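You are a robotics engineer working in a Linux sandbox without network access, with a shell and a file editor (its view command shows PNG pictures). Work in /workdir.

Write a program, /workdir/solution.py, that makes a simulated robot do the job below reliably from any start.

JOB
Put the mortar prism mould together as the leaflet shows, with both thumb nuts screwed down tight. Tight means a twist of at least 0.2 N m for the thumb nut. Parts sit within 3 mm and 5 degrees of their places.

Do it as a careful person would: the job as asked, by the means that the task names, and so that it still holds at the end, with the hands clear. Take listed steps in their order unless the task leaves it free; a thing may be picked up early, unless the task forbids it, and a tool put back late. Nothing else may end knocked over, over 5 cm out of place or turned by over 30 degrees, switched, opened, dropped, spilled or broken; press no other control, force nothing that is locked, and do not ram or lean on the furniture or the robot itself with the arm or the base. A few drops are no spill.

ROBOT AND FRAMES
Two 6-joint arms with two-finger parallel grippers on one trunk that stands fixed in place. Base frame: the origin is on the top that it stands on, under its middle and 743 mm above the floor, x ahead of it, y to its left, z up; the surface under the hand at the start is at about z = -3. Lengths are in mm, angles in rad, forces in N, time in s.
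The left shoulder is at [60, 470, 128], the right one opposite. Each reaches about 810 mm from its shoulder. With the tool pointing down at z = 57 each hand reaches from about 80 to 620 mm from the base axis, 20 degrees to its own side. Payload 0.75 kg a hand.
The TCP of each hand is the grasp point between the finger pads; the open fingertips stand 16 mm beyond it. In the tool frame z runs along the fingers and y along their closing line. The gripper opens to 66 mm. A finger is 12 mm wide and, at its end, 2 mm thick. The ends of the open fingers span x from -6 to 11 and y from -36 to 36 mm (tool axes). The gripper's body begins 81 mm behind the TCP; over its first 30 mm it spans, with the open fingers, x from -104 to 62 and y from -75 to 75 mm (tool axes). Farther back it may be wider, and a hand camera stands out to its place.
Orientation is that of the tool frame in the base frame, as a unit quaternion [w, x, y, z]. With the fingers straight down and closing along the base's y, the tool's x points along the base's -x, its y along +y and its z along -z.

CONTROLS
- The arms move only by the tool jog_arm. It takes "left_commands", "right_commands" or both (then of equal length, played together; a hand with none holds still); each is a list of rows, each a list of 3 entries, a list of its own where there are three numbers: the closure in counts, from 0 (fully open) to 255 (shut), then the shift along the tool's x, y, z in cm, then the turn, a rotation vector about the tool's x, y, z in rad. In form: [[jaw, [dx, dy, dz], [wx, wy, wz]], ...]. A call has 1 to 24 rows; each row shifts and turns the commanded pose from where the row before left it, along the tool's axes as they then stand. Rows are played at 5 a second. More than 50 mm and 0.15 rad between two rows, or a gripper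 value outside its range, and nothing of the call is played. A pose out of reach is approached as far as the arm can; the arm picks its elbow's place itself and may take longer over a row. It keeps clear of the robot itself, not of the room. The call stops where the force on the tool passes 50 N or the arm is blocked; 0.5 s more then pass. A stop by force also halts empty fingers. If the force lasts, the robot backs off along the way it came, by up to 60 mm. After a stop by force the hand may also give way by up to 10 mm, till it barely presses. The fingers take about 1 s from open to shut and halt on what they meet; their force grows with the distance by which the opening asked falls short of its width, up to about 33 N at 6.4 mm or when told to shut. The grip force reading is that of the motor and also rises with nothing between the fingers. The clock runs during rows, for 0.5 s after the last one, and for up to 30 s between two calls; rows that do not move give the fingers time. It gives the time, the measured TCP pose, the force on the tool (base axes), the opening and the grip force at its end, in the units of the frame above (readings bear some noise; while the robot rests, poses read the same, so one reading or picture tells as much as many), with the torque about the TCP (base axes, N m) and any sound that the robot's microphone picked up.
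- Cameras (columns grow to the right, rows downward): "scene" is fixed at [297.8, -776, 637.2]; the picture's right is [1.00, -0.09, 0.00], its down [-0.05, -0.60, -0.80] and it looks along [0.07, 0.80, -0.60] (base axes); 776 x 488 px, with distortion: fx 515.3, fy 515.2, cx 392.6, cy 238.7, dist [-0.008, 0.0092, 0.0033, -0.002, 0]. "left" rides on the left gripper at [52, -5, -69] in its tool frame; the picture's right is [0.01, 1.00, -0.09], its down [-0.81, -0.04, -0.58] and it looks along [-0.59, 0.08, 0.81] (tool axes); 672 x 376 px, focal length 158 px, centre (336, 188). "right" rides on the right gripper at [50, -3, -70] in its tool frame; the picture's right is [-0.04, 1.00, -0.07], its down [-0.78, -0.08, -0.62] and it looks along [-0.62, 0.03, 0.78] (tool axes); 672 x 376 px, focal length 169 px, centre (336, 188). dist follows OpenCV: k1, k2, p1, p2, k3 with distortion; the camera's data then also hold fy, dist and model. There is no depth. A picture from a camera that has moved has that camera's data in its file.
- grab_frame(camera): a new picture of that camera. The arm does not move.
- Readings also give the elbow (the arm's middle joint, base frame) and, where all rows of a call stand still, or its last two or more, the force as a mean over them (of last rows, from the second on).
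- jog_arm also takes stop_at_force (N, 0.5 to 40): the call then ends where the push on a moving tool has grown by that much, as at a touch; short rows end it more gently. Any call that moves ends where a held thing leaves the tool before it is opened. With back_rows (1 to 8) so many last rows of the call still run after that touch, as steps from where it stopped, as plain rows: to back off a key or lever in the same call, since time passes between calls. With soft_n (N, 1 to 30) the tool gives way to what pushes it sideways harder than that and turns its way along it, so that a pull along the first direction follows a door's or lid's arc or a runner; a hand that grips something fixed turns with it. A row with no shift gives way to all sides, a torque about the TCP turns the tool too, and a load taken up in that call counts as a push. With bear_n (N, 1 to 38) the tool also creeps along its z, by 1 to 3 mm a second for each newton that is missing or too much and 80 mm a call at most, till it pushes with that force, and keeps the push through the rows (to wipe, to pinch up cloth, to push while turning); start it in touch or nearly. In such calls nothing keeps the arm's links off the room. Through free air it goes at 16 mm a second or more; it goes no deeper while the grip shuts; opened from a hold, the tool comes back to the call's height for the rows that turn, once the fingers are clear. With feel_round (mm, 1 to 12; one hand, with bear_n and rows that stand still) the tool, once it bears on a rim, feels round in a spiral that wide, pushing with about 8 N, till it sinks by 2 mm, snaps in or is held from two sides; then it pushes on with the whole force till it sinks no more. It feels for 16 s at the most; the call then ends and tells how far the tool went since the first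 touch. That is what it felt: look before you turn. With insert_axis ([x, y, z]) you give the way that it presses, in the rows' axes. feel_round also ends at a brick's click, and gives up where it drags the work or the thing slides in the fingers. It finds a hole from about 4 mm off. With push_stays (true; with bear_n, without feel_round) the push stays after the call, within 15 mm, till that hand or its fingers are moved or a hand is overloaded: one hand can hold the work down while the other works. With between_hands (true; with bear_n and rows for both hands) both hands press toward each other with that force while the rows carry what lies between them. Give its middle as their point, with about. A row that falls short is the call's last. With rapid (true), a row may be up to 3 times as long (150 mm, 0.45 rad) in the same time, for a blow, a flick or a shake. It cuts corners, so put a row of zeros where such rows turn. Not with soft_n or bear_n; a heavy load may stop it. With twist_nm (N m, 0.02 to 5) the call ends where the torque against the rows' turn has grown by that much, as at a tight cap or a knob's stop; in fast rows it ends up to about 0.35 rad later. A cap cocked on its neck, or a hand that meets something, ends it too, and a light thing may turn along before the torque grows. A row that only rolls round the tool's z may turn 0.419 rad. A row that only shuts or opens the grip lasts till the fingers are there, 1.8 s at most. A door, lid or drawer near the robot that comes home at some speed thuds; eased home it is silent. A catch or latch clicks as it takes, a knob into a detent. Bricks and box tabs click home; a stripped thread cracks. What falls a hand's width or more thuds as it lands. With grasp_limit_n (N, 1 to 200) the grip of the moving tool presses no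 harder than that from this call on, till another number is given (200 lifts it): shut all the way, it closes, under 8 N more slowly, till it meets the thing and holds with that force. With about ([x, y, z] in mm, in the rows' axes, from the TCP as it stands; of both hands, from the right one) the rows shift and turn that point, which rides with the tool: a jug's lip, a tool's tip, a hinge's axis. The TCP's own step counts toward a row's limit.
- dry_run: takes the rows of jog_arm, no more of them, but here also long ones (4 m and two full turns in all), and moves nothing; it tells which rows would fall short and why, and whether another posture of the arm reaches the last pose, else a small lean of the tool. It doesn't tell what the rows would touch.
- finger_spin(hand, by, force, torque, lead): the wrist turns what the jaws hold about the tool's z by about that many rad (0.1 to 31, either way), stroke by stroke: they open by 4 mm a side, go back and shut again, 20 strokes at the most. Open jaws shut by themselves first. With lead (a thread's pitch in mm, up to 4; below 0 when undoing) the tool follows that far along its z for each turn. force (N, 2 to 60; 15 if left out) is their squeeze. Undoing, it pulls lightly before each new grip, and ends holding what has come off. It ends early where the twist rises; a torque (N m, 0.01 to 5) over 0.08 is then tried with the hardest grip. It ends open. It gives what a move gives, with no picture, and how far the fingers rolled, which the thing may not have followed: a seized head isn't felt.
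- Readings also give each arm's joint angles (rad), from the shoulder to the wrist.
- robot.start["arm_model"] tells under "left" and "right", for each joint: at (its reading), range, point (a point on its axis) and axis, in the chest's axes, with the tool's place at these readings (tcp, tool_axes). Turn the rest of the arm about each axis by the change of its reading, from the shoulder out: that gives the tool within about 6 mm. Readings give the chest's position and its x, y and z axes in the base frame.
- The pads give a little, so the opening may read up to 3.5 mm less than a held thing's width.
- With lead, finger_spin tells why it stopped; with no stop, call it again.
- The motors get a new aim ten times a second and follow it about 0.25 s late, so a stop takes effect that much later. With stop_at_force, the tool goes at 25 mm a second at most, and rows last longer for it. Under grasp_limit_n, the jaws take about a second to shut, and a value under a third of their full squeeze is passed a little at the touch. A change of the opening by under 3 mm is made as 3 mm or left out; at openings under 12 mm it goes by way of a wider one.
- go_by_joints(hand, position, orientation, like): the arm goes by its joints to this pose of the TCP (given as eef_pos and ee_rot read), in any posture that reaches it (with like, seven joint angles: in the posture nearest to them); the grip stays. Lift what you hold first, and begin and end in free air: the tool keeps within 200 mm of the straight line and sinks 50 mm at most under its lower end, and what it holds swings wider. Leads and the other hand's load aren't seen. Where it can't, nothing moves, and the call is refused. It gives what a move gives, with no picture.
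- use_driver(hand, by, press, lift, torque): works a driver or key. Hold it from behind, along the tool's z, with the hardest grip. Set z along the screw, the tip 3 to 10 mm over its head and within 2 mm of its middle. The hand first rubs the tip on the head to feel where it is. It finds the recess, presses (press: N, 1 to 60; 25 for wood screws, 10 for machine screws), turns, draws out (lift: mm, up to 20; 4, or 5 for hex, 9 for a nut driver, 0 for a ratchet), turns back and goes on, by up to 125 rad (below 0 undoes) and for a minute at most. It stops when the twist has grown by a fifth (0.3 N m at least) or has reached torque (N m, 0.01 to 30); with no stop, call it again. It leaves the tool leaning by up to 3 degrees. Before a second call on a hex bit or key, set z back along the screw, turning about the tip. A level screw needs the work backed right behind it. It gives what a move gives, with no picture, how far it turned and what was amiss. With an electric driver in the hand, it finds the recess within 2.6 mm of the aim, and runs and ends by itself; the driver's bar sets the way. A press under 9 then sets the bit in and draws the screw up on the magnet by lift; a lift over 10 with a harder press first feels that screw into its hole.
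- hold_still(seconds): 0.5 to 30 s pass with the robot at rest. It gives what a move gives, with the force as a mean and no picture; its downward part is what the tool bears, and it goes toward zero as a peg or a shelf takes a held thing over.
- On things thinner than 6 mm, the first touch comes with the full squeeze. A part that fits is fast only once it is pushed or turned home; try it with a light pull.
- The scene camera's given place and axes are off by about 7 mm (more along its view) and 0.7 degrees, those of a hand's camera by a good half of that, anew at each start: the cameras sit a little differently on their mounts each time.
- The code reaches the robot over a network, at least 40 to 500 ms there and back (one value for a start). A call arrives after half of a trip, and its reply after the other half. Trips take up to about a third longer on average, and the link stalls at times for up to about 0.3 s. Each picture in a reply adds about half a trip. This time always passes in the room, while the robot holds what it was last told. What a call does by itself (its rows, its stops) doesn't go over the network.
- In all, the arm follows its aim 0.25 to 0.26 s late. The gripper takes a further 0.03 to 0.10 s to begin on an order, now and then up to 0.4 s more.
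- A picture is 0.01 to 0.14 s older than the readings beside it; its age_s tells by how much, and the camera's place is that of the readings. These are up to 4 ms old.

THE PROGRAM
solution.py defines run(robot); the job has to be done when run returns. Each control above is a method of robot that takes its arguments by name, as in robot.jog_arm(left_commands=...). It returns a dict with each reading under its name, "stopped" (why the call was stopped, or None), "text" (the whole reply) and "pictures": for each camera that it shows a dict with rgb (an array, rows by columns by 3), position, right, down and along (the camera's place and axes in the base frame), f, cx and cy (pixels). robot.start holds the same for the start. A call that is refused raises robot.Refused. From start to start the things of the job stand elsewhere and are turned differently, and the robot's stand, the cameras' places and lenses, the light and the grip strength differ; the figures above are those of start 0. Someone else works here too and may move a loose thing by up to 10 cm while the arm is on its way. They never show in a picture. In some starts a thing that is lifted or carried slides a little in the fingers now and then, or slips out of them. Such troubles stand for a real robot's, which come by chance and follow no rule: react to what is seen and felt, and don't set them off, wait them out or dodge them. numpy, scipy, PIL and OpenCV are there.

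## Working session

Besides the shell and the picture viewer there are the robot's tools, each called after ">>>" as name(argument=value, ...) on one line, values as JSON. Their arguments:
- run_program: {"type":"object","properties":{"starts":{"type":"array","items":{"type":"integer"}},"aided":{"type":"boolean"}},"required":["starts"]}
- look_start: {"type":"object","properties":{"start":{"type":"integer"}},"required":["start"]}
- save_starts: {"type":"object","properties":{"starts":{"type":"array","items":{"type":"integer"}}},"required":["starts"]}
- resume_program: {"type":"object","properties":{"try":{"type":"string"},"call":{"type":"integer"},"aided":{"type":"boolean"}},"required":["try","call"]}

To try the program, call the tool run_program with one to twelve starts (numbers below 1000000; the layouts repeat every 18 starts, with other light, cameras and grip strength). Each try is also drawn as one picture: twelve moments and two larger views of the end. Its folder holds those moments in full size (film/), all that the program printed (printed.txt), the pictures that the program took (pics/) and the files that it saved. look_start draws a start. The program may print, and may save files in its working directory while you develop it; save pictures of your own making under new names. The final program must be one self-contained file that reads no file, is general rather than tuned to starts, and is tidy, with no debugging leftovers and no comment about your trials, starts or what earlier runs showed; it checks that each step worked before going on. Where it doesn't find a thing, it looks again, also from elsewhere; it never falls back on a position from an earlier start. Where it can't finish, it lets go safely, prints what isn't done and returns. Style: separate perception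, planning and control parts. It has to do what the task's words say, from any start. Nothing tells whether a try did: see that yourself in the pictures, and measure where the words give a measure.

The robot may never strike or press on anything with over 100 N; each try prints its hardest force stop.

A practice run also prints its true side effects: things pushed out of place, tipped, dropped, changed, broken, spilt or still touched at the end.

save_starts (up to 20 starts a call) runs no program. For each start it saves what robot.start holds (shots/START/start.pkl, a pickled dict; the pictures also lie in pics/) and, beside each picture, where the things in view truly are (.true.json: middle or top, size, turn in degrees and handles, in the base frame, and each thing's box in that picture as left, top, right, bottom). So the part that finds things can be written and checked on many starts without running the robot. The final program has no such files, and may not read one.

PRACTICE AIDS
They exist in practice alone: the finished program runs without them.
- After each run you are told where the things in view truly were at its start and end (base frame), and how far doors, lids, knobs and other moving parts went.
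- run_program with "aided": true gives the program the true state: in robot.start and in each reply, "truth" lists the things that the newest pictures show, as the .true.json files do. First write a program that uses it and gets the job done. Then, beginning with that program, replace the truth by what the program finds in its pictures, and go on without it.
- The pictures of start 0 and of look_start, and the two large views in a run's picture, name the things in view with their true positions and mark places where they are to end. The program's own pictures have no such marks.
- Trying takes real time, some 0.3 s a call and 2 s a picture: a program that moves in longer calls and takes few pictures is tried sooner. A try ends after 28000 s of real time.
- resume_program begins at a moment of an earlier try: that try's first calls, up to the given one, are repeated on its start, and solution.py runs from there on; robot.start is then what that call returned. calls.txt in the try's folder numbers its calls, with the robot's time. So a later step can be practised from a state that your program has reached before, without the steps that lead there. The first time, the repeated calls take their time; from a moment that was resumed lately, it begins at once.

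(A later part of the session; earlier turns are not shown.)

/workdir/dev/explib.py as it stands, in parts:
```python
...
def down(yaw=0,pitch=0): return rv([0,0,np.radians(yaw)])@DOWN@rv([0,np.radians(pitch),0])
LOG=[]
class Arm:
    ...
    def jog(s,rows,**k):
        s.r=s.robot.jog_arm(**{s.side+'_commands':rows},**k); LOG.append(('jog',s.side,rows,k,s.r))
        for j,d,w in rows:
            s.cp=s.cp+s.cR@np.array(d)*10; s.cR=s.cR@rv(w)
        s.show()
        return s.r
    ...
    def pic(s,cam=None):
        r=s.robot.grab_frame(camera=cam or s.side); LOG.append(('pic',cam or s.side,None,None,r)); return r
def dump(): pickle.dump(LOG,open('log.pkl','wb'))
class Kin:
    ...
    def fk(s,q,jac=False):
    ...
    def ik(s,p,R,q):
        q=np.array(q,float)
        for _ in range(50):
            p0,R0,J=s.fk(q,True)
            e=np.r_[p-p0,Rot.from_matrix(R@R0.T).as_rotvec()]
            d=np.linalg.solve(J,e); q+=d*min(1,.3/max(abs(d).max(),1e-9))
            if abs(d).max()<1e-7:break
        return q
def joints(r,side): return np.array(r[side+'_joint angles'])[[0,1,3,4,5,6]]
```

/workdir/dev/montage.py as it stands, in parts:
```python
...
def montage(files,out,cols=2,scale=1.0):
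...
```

>>> run_program(starts=[0], aided=true)

```text
start 0: the program ran to its end; ended at 79 s after 88 calls; force stops 0; side effects: none; picture: runs/004_start0/film.png
truly, at the start (base frame, mm): mould base middle [349.0, 54.0, 13.0], turned -178.0 degrees; end plate middle [373.0, -175.0, 16.0], turned -91.0 degrees; end plate middle [384.0, -351.0, 16.0], turned 61.0 degrees; mould divider middle [294.0, 315.0, 25.0], turned 5.0 degrees; mould divider middle [298.0, 271.0, 25.0], turned 5.0 degrees; mould divider middle [301.0, 228.0, 25.0], turned 5.0 degrees; mould divider middle [305.0, 184.0, 25.0], turned 5.0 degrees; thumb nut middle [250.0, 405.0, 10.0], turned 94.0 degrees; thumb nut middle [290.0, 360.0, 14.0], turned 90.0 degrees; leaflet middle [689.0, -99.0, 140.0], turned -84.0 degrees
truly, at the end (base frame, mm): mould base middle [349.0, 54.0, 13.0], turned -178.0 degrees; end plate middle [373.0, -175.0, 16.0], turned -91.0 degrees; end plate middle [384.0, -351.0, 16.0], turned 61.0 degrees; mould divider middle [294.0, 315.0, 25.0], turned 5.0 degrees; mould divider middle [298.0, 271.0, 25.0], turned 5.0 degrees; mould divider middle [301.0, 228.0, 25.0], turned 5.0 degrees; mould divider middle [305.0, 184.0, 25.0], turned 5.0 degrees; thumb nut middle [250.0, 405.0, 10.0], turned 94.0 degrees; thumb nut middle [290.0, 360.0, 14.0], turned 90.0 degrees; leaflet middle [689.0, -99.0, 140.0], turned -84.0 degrees
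 -0. ]
j4 cmd [ 0. -0.  0. -0. 48.  0.] meas [-0.  7.  9.  3. 46.  1.] p [-7.4 -8.  -5.7] tau [ 0.1  1.2  0.8  0.1 -0.1  0. ]
j4 cmd [ 0. -0.  0. -0. 44.  0.] meas [-0.  7.  9.  2. 46.  1.] p [-7.1 -8.  -5.7] tau [0.2 1.5 1.1 0.2 0.2 0. ]
j4 cmd [ 0. -0.  0. -0. 40.  0.] meas [-0.  7.  9.  2. 36.  1.] p [-5.8 -6.6 -6.1] tau [ 0.2  0.6 -0.5  0.1 -0.7  0. ]
j4 cmd [ 0. -0.  0.  0. 36.  0.] meas [-0.  7.  9.  2. 36.  1.] p [-5.8 -6.6 -6.1] tau [-0.   1.6  1.3 -0.1  0.2  0. ]
j4 cmd [ 0.  0.  0. -0. 28.  0.] meas [-0.  7.  9.  2. 27.  1.] p [-5.  -5.3 -6. ] tau [ 0.2  0.8 -0.1 -0.  -0.4  0. ]
j4 cmd [-0. -0.  0. -0. 20.  0.] meas [-0.  7.  7.  2. 22.  1.] p [-3.9 -4.  -5.8] tau [ 0.1  1.6  1.4 -0.   0.3  0. ]
j4 cmd [ 0. -0.  0. -0. -0.  0.] meas [-0.  7.  7.  2. -3.  1.] p [-1.1 -0.3 -6.1] tau [-0.1  0.8 -0.2 -0.  -0.5 -0. ]
j5 cmd [ 0. -0.  0. -0. -0.  4.] meas [-0.  7.  7.  2. -3.  1.] p [-0.9 -0.1 -6.1] tau [ 0.2  1.  -0.6  0.1 -1.   0. ]
j5 cmd [-0.  0.  0. -0. -0.  8.] meas [-0.  7.  7.  3. -3.  3.] p [-1.2  0.2 -6.1] tau [ 0.2  0.9  0.4 -0.  -0.2 -0.1]
j5 cmd [ 0. -0.  0. -0. -0. 12.] meas [-0.  7.  7.  3. -3.  3.] p [-1.3  0.2 -6.1] tau [ 0.4  1.3  0.9  0.1  0.  -0. ]
j5 cmd [-0. -0.  0.  0. -0. 16.] meas [ -0.   7.   7.   3. -10.  11.] p [-0.3  0.8 -6.2] tau [ 0.1  0.4 -2.5  0.  -2.2 -0.1]
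j5 cmd [ 0. -0.  0.  0. -0. 24.] meas [-0.  7.  7.  3. -3. 15.] p [-1.  -0.2 -6. ] tau [ 0.3  1.3  1.3  0.1  0.4 -0.1]
j5 cmd [-0. -0.  0.  0. -0. 32.] meas [-0.  7.  7.  5. -3. 22.] p [-1.2 -0.1 -6. ] tau [ 0.2  1.2  0.8 -0.   0.  -0.1]
j5 cmd [-0.  0.  0. -0. -0. 52.] meas [-0.  7.  7.  3. -6. 46.] p [-0.6  0.2 -6. ] tau [-0.3  1.2  0.2 -0.1 -0.5 -0.1]
j5 cmd [ 0. -0.  0. -0. -0. 48.] meas [-0.  7.  7.  3. -6. 46.] p [-0.6  0.2 -6. ] tau [-0.3  1.2  0.1 -0.1 -0.5 -0. ]
j5 cmd [ 0. -0.  0.  0. -0. 44.] meas [-0.  7.  7.  3. -6. 46.] p [-0.6  0.2 -6. ] tau [ 0.2  1.2 -0.2  0.1 -0.8 -0.1]
j5 cmd [ 0. -0.  0.  0. -0. 40.] meas [-0.  7.  2.  3.  4. 41.] p [-0.9 -0.3 -4.1] tau [0.3 1.4 1.4 0.2 0.4 0.1]
j5 cmd [ 0. -0.  0.  0. -0. 36.] meas [-0.  7.  2.  3. -3. 41.] p [ 0.   0.9 -4. ] tau [-0.1  0.1 -1.5 -0.  -1.2 -0. ]
j5 cmd [-0. -0.  0.  0. -0. 28.] meas [-0.  7.  2.  3.  1. 37.] p [-0.4  0.1 -4. ] tau [-0.1  1.2  1.2 -0.   0.3  0.1]
j5 cmd [ 0. -0.  0. -0. -0. 20.] meas [-0.  7.  2.  5. -3. 23.] p [-0.5  1.1 -4.1] tau [ 0.5 -0.2 -2.1  0.2 -1.5  0.1]
j5 cmd [ 0. -0.  0.  0. -0.  0.] meas [-0.  7.  2.  5.  1.  9.] p [-0.8  0.7 -4.1] tau [ 0.3  0.6 -0.8  0.2 -1.   0.1]
```

```bash
cd /workdir && head -62 runs/004*/printed.txt | sed -e 's/\. / /g; s/\.\]/]/g; s/  */ /g; s/-0 /0 /g; s/-0\]/0]/g'
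```

```text
init cmd [0 0 0 0 0 0] meas [ 2 14 -5 2 -3 6] p [ 0 2.5 -5.2] tau [ 0.6 -0.4 -3.5 0.3 -2.6 0.1]
still cmd [ 0 0 0 0 0 0] meas [ 2 13 0 2 -4 6] p [-0.3 2.1 -5.6] tau [-0.1 0.1 -3.3 0.1 -2.7 0.1]
still cmd [ 0 0 0 0 0 0] meas [ 2 13 0 2 -4 6] p [-0.3 2.1 -5.6] tau [-0.4 -0.6 -3.6 0 -2.6 0.1]
hold cmd [ 0 0 0 0 0 0] meas [ 2 13 0 2 -4 6] p [-0.3 2.1 -5.6] tau [ 0.6 -0.1 -3.1 0.4 -2.4 0.1]
j0 cmd [ 2 0 0 0 0 0] meas [ 2 13 0 2 -4 6] p [-0.3 2.1 -5.6] tau [ 0.1 0.1 -2 0.1 -1.6 0 ]
j0 cmd [ 4 0 0 0 0 0] meas [ 2 13 0 2 -6 6] p [-0.2 2.1 -5.6] tau [-0.1 -0.2 -3.1 0.1 -2.4 0 ]
j0 cmd [ 6 0 0 0 0 0] meas [ 2 13 0 2 1 4] p [-1.1 1.2 -5.6] tau [ 0.5 0.7 -1 0.3 -1.2 0.1]
j0 cmd [ 8 0 0 0 0 0] meas [ 3 13 0 2 1 4] p [-1.4 1.3 -5.6] tau [-0.2 1.3 -0.2 0 -0.9 0.1]
j0 cmd [12 0 0 0 0 0] meas [ 7 13 0 2 3 4] p [-2.8 2.1 -5.6] tau [-0.3 0 -2.2 -0.1 -1.8 -0.1]
j0 cmd [16 0 0 0 0 0] meas [10 11 0 3 3 4] p [-4.3 3.3 -5.2] tau [-0.1 -0.1 -2.9 -0.1 -2.2 0 ]
j0 cmd [26 0 0 0 0 0] meas [23 9 0 3 -3 4] p [-8.1 7.3 -4.6] tau [-0.1 0.2 -2.4 0.1 -2 0.1]
j0 cmd [24 0 0 0 0 0] meas [23 9 2 2 -4 4] p [-7.9 7.5 -4.8] tau [ 0.3 -0.6 -3.5 0.2 -2.5 0.1]
j0 cmd [22 0 0 0 0 0] meas [23 9 4 2 -6 3] p [-8 7.4 -5 ] tau [-0.2 -0.1 -3.1 0 -2.4 0.1]
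j0 cmd [20 0 0 0 0 0] meas [23 9 4 2 -3 3] p [-8.5 6.8 -5 ] tau [ 0.2 0.5 -1.4 0.2 -1.5 0 ]
j0 cmd [18 0 0 0 0 0] meas [23 9 4 2 1 3] p [-8.9 6 -5 ] tau [ 0.1 1.1 -0.1 0.1 -0.7 0.1]
j0 cmd [14 0 0 0 0 0] meas [16 9 4 3 1 -1] p [-6.7 4.5 -4.9] tau [ 0.6 0.6 -0.6 0.2 -0.7 0 ]
j0 cmd [10 0 0 0 0 0] meas [12 9 4 3 1 -1] p [-5.5 3.3 -5.1] tau [ 0.4 0.6 -1.3 0.1 -1.3 0.1]
j0 cmd [ 0 0 0 0 0 0] meas [ 5 9 5 3 -8 -3] p [-1.6 2.5 -5.7] tau [ 0.3 0.1 -2.2 0.2 -1.9 0 ]
j1 cmd [ 0 2 0 0 0 0] meas [ 3 9 5 3 -4 -3] p [-1.9 1.5 -5.8] tau [ 0.7 1.1 0 0.3 -0.6 -0.1]
j1 cmd [0 4 0 0 0 0] meas [ 3 9 5 3 -4 -3] p [-1.9 1.5 -5.8] tau [ 0.1 0.2 -0.6 0 -0.6 -0.1]
j1 cmd [ 0 6 0 0 0 0] meas [ 3 9 5 3 -3 -3] p [-2 1.3 -5.8] tau [ 0.4 1 0.7 0.1 0 -0.1]
j1 cmd [0 8 0 0 0 0] meas [ 3 9 5 3 -4 -3] p [-2 1.4 -5.8] tau [-0.1 0.2 -0.6 -0.1 -0.5 -0.1]
j1 cmd [ 0 12 0 0 0 0] meas [ 2 9 5 3 -3 -3] p [-1.4 0.7 -5.8] tau [ 0.1 0.2 1.4 0 0.9 -0.1]
j1 cmd [ 0 16 0 0 0 0] meas [ 2 9 5 3 -3 -3] p [-1.4 0.6 -5.8] tau [ 0.1 0.1 0.7 -0.1 0.6 0 ]
j1 cmd [ 0 26 0 0 0 0] meas [ 2 18 4 3 1 -3] p [-1.5 0.7 -9.5] tau [-0.3 0.7 3.1 -0.1 2.1 -0.1]
j1 cmd [ 0 24 0 0 0 0] meas [ 2 20 2 3 1 -1] p [-1.5 0.7 -9.9] tau [ 0.1 0.9 2.1 0 1.2 -0.1]
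j1 cmd [0 22 0 0 0 0] meas [ 2 20 4 3 -6 -1] p [-0.5 1.6 -9.9] tau [ 0.1 -0.5 -2 0.1 -1.3 0.1]
j1 cmd [0 20 0 0 0 0] meas [ 2 20 4 3 -3 -1] p [-0.8 1.1 -9.9] tau [-0.1 1.3 1.7 0 0.6 0 ]
j1 cmd [0 18 0 0 0 0] meas [ 2 20 4 3 -3 -1] p [-0.8 1.1 -9.9] tau [0.2 0.5 0.4 0.2 0 0.1]
j1 cmd [0 14 0 0 0 0] meas [ 2 20 4 3 -1 -1] p [-1.1 0.7 -9.9] tau [0.1 1.1 1.2 0.1 0.3 0.1]
j1 cmd [ 0 10 0 0 0 0] meas [ 2 20 4 5 -3 -1] p [-1 1 -9.9] tau [ 0.5 1 -0.1 0.2 -0.5 0.1]
j1 cmd [0 0 0 0 0 0] meas [0 20 2 3 3 -3] p [-1 0.2 -9.6] tau [0 1.8 0.9 0.1 -0.3 0 ]
j2 cmd [ 0 0 2 0 0 0] meas [0 20 0 3 4 -3] p [-1.1 0.1 -9.2] tau [-0.2 1.6 0.8 0 -0.2 0 ]
j2 cmd [ 0 0 4 0 0 0] meas [0 18 0 3 3 -3] p [-0.8 0.5 -8.2] tau [ 0.1 0.7 -1.3 0.1 -1.4 0 ]
j2 cmd [0 0 6 0 0 0] meas [0 14 4 3 -3 -3] p [-0.6 0.8 -7.1] tau [0 -0.3 -3.4 0.1 -2.5 0 ]
j2 cmd [ 0 0 8 0 0 0] meas [0 13 7 3 -6 -3] p [-1 0.9 -8.3] tau [ 0.2 0.1 -3.3 0.2 -2.6 0 ]
j2 cmd [ 0 0 12 0 0 0] meas [0 11 12 3 -6 -3] p [-1.6 -0.3 -9.2] tau [ 0.1 -0.3 -3.5 0.1 -2.7 0 ]
j2 cmd [ 0 0 16 0 0 0] meas [0 11 14 3 -6 -3] p [-1.9 -0.6 -9.6] tau [-0.2 -0.1 -3.2 -0.1 -2.6 0 ]
j2 cmd [0 0 26 0 0 0] meas [0 9 26 2 -8 -3] p [ -3.2 -3.2 -12.3] tau [-0.3 -0.2 -2.9 0 -2.3 0 ]
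j2 cmd [ 0 0 24 0 0 0] meas [0 9 26 2 -4 -3] p [ -3.4 -4 -12.3] tau [-0.2 0.5 -1.7 0 -1.7 0 ]
j2 cmd [0 0 22 0 0 0] meas [0 9 26 2 -3 -3] p [ -3.5 -4.2 -12.3] tau [-0.3 0.6 -0.7 0 -0.9 0 ]
j2 cmd [ 0 0 20 0 0 0] meas [0 9 26 2 -3 -3] p [ -3.6 -4.3 -12.3] tau [ 0.3 0.9 -0.3 0.1 -0.8 -0.1]
j2 cmd [ 0 0 18 0 0 0] meas [0 9 23 2 3 -3] p [ -3.9 -4.4 -11.2] tau [0 1.6 1.8 0 0.5 0 ]
j2 cmd [0 0 14 0 0 0] meas [0 9 23 0 -4 -3] p [ -3 -3.1 -11.1] tau [-0.1 1.6 0.5 -0.1 -0.4 0 ]
j2 cmd [ 0 0 10 0 0 0] meas [0 9 16 2 1 -3] p [-2.5 -2.4 -8.8] tau [-0.2 1.7 1.7 -0.2 0.5 0 ]
j2 cmd [ 0 0 0 0 0 0] meas [0 9 11 0 -1 -3] p [-1.5 -1.4 -7.4] tau [0.3 2.1 1.9 0.1 0.5 0 ]
j3 cmd [ 0 0 0 4 0 0] meas [0 9 11 0 -1 -3] p [-1.4 -1.2 -7.2] tau [-0.2 1.5 1.4 -0.1 0.4 0 ]
j3 cmd [0 0 0 8 0 0] meas [0 9 11 7 -3 -3] p [-2.5 -0.2 -7.3] tau [-0.2 1.1 0.3 -0.2 -0.3 0 ]
j3 cmd [ 0 0 0 12 0 0] meas [0 9 11 7 -4 -3] p [-2.4 0 -7.3] tau [ 0.1 1.2 -0.4 0 -0.9 0 ]
j3 cmd [0 0 0 16 0 0] meas [0 9 11 14 -4 -3] p [-2.7 0.9 -7.3] tau [ 0 1.7 0.6 -0.1 -0.4 0 ]
j3 cmd [ 0 0 0 24 0 0] meas [0 9 9 28 -4 -3] p [-5.1 2.5 -7 ] tau [ 0.1 2.2 1.6 -0.1 0.2 -0.1]
j3 cmd [ 0 0 0 32 0 0] meas [0 9 7 28 -4 1] p [-5 2.9 -6.6] tau [ 0.4 1.5 1.5 0 0.4 -0.1]
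j3 cmd [ 0 0 0 52 0 0] meas [0 9 5 51 -1 1] p [-8.5 5.8 -5.3] tau [ 0.1 1.8 1.5 -0.1 0.2 0.1]
j3 cmd [ 0 0 0 48 0 0] meas [0 9 5 51 -1 1] p [-8.6 5.8 -5.3] tau [0.2 1.3 1.4 0 0.4 0.1]
j3 cmd [0 0 0 44 0 0] meas [0 9 5 49 -4 1] p [-7.5 6.2 -5.4] tau [ 0 0.8 -0.9 0.1 -1.1 0 ]
j3 cmd [0 0 0 40 0 0] meas [0 9 5 42 -4 1] p [-6.6 5.7 -5.5] tau [-0.6 0.9 -0.7 -0.2 -1.1 -0.1]
j3 cmd [ 0 0 0 36 0 0] meas [0 9 5 42 -4 1] p [-6.7 5.4 -5.5] tau [0 1.4 1 0.1 0 0 ]
j3 cmd [0 0 0 28 0 0] meas [0 9 4 37 1 1] p [-6.4 4 -5.5] tau [0.4 1.8 1.9 0.2 0.6 0.1]
j3 cmd [ 0 0 0 20 0 0] meas [0 9 4 23 1 1] p [-4.1 2.3 -5.6] tau [0 1.6 0.9 0.1 0 0 ]
j3 cmd [ 0 0 0 0 0 0] meas [0 9 4 7 -3 1] p [-1.2 0.7 -5.5] tau [ 0.2 0.4 -1.4 0.2 -1.3 0 ]
j4 cmd [ 0 0 0 0 4 0] meas [0 9 4 7 -4 1] p [-0.9 1 -5.6] tau [-0.2 -0.7 -3.8 0 -2.6 0 ]
j4 cmd [ 0 0 0 0 8 0] meas [0 9 4 7 -3 1] p [-1.2 0.6 -5.6] tau [ 0.1 -0.6 -3.5 0.1 -2.6 0 ]
```

```bash
cd /workdir && cat >> dev/explib.py <<'E'
def gojoint(A,K,p,R,hold=1):
    """joint-space interpolated move; returns False if unreachable"""
    q0=K.ik(A.cp,A.cR,joints(A.r,A.side))
    best=None
    for w in (-2,0,2):
        s=q0.copy(); s[5]=w; s[3]=0
        try: q=K.ik(np.array(p,float),R,s)
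        except Exception: continue
        q[5]=(q[5]+np.pi)%(2*np.pi)-np.pi
        if np.linalg.norm(K.fk(q)[0]-p)<.1 and (q>K.range[:,0]+.05).all() and (q<K.range[:,1]-.05).all(): best=q;break
    if best is None: print('unreachable',p); return False
    n=1
    while True:
        P=[(A.cp,A.cR)]+[K.fk(q0+(best-q0)*i/n) for i in range(1,n+1)]
        rows=[[A.jaw,list(a[1].T@(b[0]-a[0])/10),list(Rot.from_matrix(a[1].T@b[1]).as_rotvec())] for a,b in zip(P,P[1:])]
        if max(np.linalg.norm(r[1]) for r in rows)<4 and max(np.linalg.norm(r[2]) for r in rows)<.145: break
        n+=1
    rows+=[[A.jaw,[0,0,0],[0,0,0]]]*hold
    for i in range(0,len(rows),24): A.jog(rows[i:i+24])
    return True
E
cat dev/explib.py > solution.py; cat >> solution.py <<'E'
def run(robot):
    np.set_printoptions(suppress=True,linewidth=200)
    Arm.show=lambda s:s.r['stopped'] and print(s.r['stopped'])
    LOG.append(('start',None,None,None,robot.start))
    T=robot.start['truth']; get=lambda n:[t for t in T if t['name']==n]
    base=get('mould base')[0]; bc=np.array(base['centre']); a=np.radians(base['yaw']); bx=np.array([np.cos(a),np.sin(a),0]); s=base['size'][0]/280
    rng=np.random.default_rng(0)
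    arms={k:(Arm(robot,k),Kin(robot.start,k)) for k in('left','right')}
    for k,sg in(('left',1),('right',-1)):
        A,K=arms[k]; gojoint(A,K,[300,sg*420,250],down())
    for k,sg in(('left',1),('right',-1)):
        A,K=arms[k]
        for jaw in (0,60,120,170,215,255,0):
            A.jaw=jaw; A.jog([[jaw,[0,0,0],[0,0,0]]]*3); A.pic(); print(jaw,A.r[k+'_gripper_width'])
        def view(c,z,yaw,off=15,pitch=0):
            R=down(yaw,pitch); p=np.array([c[0],c[1],z])-down(yaw)[:,0]*off
            if gojoint(A,K,p,R): A.pic()
        y0=-50*sg
        for yaw in (-120,-60,0,60,120): view(bc+[-20,40*sg,0],200,y0+yaw,0)
        for e in(-1,1):
            c=bc+bx*e*110*s
            for yaw in (-135,-90,-45,0,45,90,135)[::e]: view(c,75+rng.uniform(0,20),y0+yaw)
        for t in (get('end plate') if k=='right' else get('thumb nut')+get('mould divider')[1:2]):
            gojoint(A,K,A.cp*[1,1,0]+[0,0,130],A.cR)
            if t['centre'][0]>430: continue
            for yaw in (-135,-90,-45,0,45,90,135): view(t['centre'],t['foot_top_z'][0]+85+rng.uniform(0,15),y0+yaw)
        gojoint(A,K,A.cp*[1,1,0]+[0,0,130],A.cR)
        gojoint(A,K,[300,sg*420,250],down())
    dump()
E
```

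```text
(no output)
```

>>> run_program(starts=[9,18,7], aided=true)

```text
start 9: the program ran to its end; ended at 267 s after 166 calls; force stops 0; side effects: none; picture: runs/005_start9/film.png
truly, at the start (base frame, mm): mould base middle [314.0, -98.0, 11.0], turned 85.0 degrees; end plate middle [261.0, -304.0, 16.0], turned 97.0 degrees; end plate middle [268.0, -402.0, 16.0], turned -86.0 degrees; mould divider middle [224.0, 273.0, 25.0], turned 2.0 degrees; mould divider middle [232.0, 225.0, 25.0], turned 2.0 degrees; mould divider middle [228.0, 174.0, 25.0], turned 2.0 degrees; mould divider middle [230.0, 125.0, 25.0], turned 2.0 degrees; thumb nut middle [401.0, 84.0, 8.0], turned 8.0 degrees; thumb nut middle [180.0, 304.0, 12.0], turned 65.0 degrees; leaflet middle [630.0, 33.0, 124.0], turned -87.0 degrees
truly, at the end (base frame, mm): mould base middle [314.0, -98.0, 11.0], turned 85.0 degrees; end plate middle [261.0, -304.0, 16.0], turned 97.0 degrees; end plate middle [268.0, -402.0, 16.0], turned -86.0 degrees; mould divider middle [224.0, 273.0, 25.0], turned 2.0 degrees; mould divider middle [232.0, 225.0, 25.0], turned 2.0 degrees; mould divider middle [228.0, 174.0, 25.0], turned 2.0 degrees; mould divider middle [230.0, 125.0, 25.0], turned 2.0 degrees; thumb nut middle [401.0, 84.0, 8.0], turned 8.0 degrees; thumb nut middle [180.0, 304.0, 12.0], turned 65.0 degrees
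0 66.1
60 50.2
120 35.0
170 22.0
215 9.9
255 0.0
0 66.1
unreachable [294. -58. 200.]
unreachable [294. -58. 200.]
unreachable [294. -58. 200.]
unreachable [294. -58. 200.]
unreachable [294. -58. 200.]
unreachable [ 305.00116956 -200.85710258   87.73923375]
unreachable [ 315.18450007 -206.1582089    80.39573428]
unreachable [ 318.63675389 -217.10735919   75.81947048]
unreachable [ 313.33564757 -227.2906897    75.33055271]
unreachable [ 302.38649728 -230.74294352   91.26540478]
unreachable [ 292.20316677 -225.44183719   93.25511155]
unreachable [ 288.75091295 -214.49268691   87.13271552]
0 66.1
60 50.2
120 35.0
170 22.0
215 9.9
255 0.0
0 66.1

start 18: the program ran to its end; ended at 237 s after 166 calls; force stops 0; side effects: none; picture: runs/005_start18/film.png
truly, at the start (base frame, mm): mould base middle [349.0, 54.0, 13.0], turned -178.0 degrees; end plate middle [373.0, -175.0, 16.0], turned -91.0 degrees; end plate middle [384.0, -351.0, 16.0], turned 61.0 degrees; mould divider middle [294.0, 315.0, 25.0], turned 5.0 degrees; mould divider middle [298.0, 271.0, 25.0], turned 5.0 degrees; mould divider middle [301.0, 228.0, 25.0], turned 5.0 degrees; mould divider middle [305.0, 184.0, 25.0], turned 5.0 degrees; thumb nut middle [250.0, 405.0, 10.0], turned 94.0 degrees; thumb nut middle [290.0, 358.0, 14.0], turned 90.0 degrees; leaflet middle [689.0, -99.0, 140.0], turned -84.0 degrees
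truly, at the end (base frame, mm): mould base middle [349.0, 54.0, 13.0], turned -178.0 degrees; end plate middle [373.0, -175.0, 16.0], turned -91.0 degrees; end plate middle [384.0, -351.0, 16.0], turned 61.0 degrees; mould divider middle [294.0, 315.0, 25.0], turned 5.0 degrees; mould divider middle [298.0, 271.0, 25.0], turned 5.0 degrees; mould divider middle [301.0, 228.0, 25.0], turned 5.0 degrees; mould divider middle [305.0, 184.0, 25.0], turned 5.0 degrees; thumb nut middle [250.0, 405.0, 10.0], turned 94.0 degrees; thumb nut middle [290.0, 358.0, 14.0], turned 90.0 degrees
0 66.0
60 50.2
120 35.0
170 22.1
215 9.9
255 0.0
0 66.0
0 66.0
60 50.2
120 35.0
170 22.1
215 9.9
255 0.0
0 66.0
unreachable [329.  14. 200.]
unreachable [329.  14. 200.]
unreachable [329.  14. 200.]
unreachable [329.  14. 200.]
unreachable [329.  14. 200.]
unreachable [438.88603878  56.35337178  81.20483751]
unreachable [442.3382926   67.30252207  84.71670718]
unreachable [452.52162311  72.60362839  92.78975669]
unreachable [463.47077339  69.15137457  93.68087032]
unreachable [468.77187972  58.96804406  82.15590393]
unreachable [465.3196259   48.01889378  86.43059661]
unreachable [455.13629539  42.71778745  81.43738782]

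start 7: the program ran to its end; ended at 226 s after 175 calls; force stops 0; side effects: none; picture: runs/005_start7/film.png
truly, at the start (base frame, mm): mould base middle [344.0, -39.0, 14.0], turned -38.0 degrees; end plate middle [366.0, -302.0, 17.0], turned -105.0 degrees; end plate middle [205.0, -437.0, 17.0], turned 178.0 degrees; mould divider middle [229.0, 271.0, 26.0], turned 5.0 degrees; mould divider middle [228.0, 228.0, 26.0], turned 5.0 degrees; mould divider middle [232.0, 184.0, 26.0], turned 5.0 degrees; mould divider middle [236.0, 140.0, 26.0], turned 5.0 degrees; thumb nut middle [384.0, 297.0, 16.0], turned -21.0 degrees; thumb nut middle [251.0, 340.0, 11.0], turned 34.0 degrees; leaflet middle [643.0, -139.0, 127.0], turned -87.0 degrees
truly, at the end (base frame, mm): mould base middle [344.0, -39.0, 14.0], turned -38.0 degrees; end plate middle [366.0, -302.0, 17.0], turned -105.0 degrees; end plate middle [205.0, -437.0, 17.0], turned 178.0 degrees; mould divider middle [229.0, 271.0, 26.0], turned 5.0 degrees; mould divider middle [228.0, 228.0, 26.0], turned 5.0 degrees; mould divider middle [232.0, 184.0, 26.0], turned 5.0 degrees; mould divider middle [236.0, 140.0, 26.0], turned 5.0 degrees; thumb nut middle [384.0, 297.0, 16.0], turned -21.0 degrees; thumb nut middle [251.0, 340.0, 11.0], turned 34.0 degrees
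0 66.0
60 49.9
120 34.9
170 22.1
215 10.0
255 0.0
0 66.0
unreachable [ 411.40420328 -102.02928803   89.58993122]
unreachable [ 414.85645711 -112.97843832   85.87249983]
unreachable [ 425.03978761 -118.27954464   93.70144848]
unreachable [ 435.9889379  -114.82729082   91.31707108]
unreachable [ 441.29004422 -104.64396031   75.05477   ]
unreachable [437.8377904  -93.69481003  92.14808553]
unreachable [427.65445989 -88.3937037   75.67171151]
0 66.0
60 49.9
120 34.9
170 22.1
215 10.0
255 0.0
0 65.8
```

```bash
cd /workdir; df -h . | tail -1; du -sh runs; cat > dev/data.py <<'E'
import pickle,numpy as np,cv2
def load(run):
    L=pickle.load(open(f'/workdir/runs/{run}/log.pkl','rb')); out=[]; last=L[0][4]
    for kind,side,rows,k,r in L:
        if kind=='pic': out.append(dict(side=side,pic=r['pictures'][side],r=last))
        else: last=r
    return L[0][4],out
E
python3 - <<'E'
import sys; sys.path.insert(0,'dev')
from data import *; from montage import montage
st,P=load('005_start18')
print(len(P))
ims=[]
for i,p in enumerate(P):
    im=p['pic']['rgb'][:,:,::-1].copy(); cv2.putText(im,str(i),(10,60),0,2,(0,255,0),4); ims.append(im)
montage(ims,'view/z.png',8,0.3)
E
```

```text
/dev/vda        252G  1.7G   80G   3% /
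291M	runs
75
```

View /workdir/view/z.png

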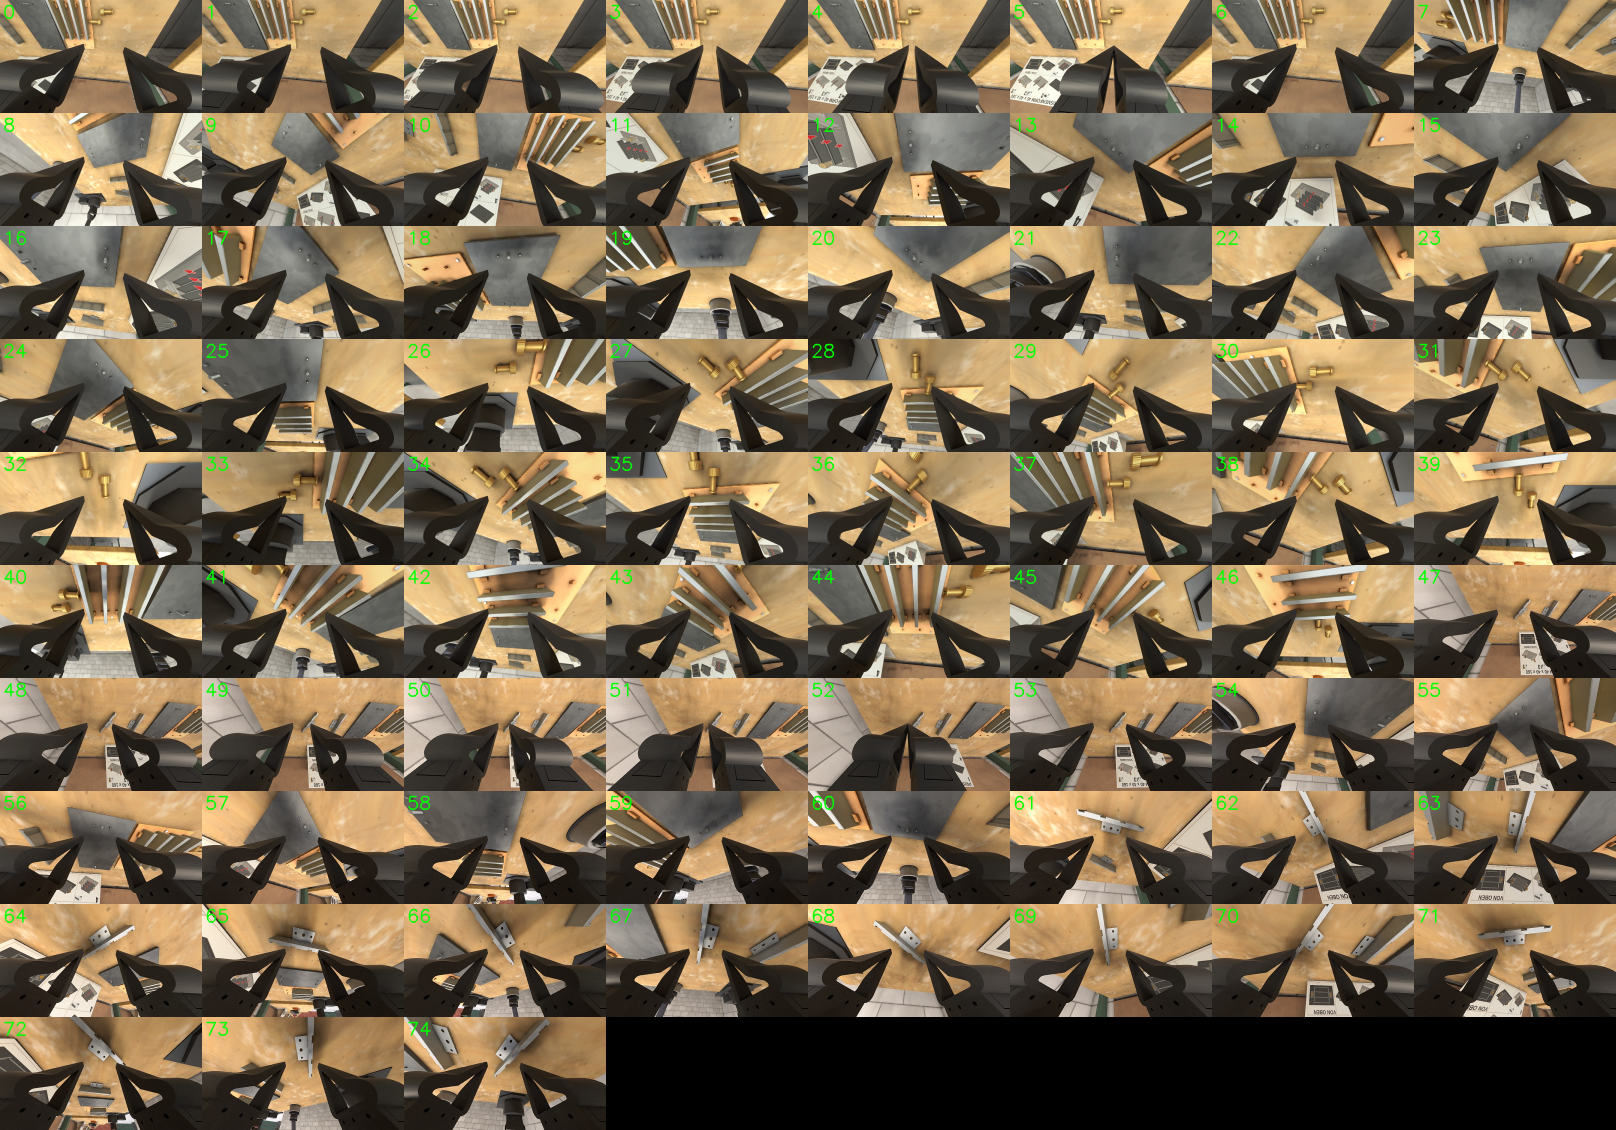

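```bash
cd /workdir && python3 - <<'E'
import sys; sys.path.insert(0,'dev')
from data import *; from montage import montage
st,P=load('005_start18')
def c(i,x,y,w=133,h=100): return P[i]['pic']['rgb'][y:y+h,x:x+w,::-1].copy()
montage([c(14,270,50),c(18,290,50),c(16,260,50),c(26,270,50),c(28,310,30),c(44,440,40),c(37,320,50),c(73,260,40),c(67,270,50)],'view/z.png',3,4)
E
```

```text
(no output)
```

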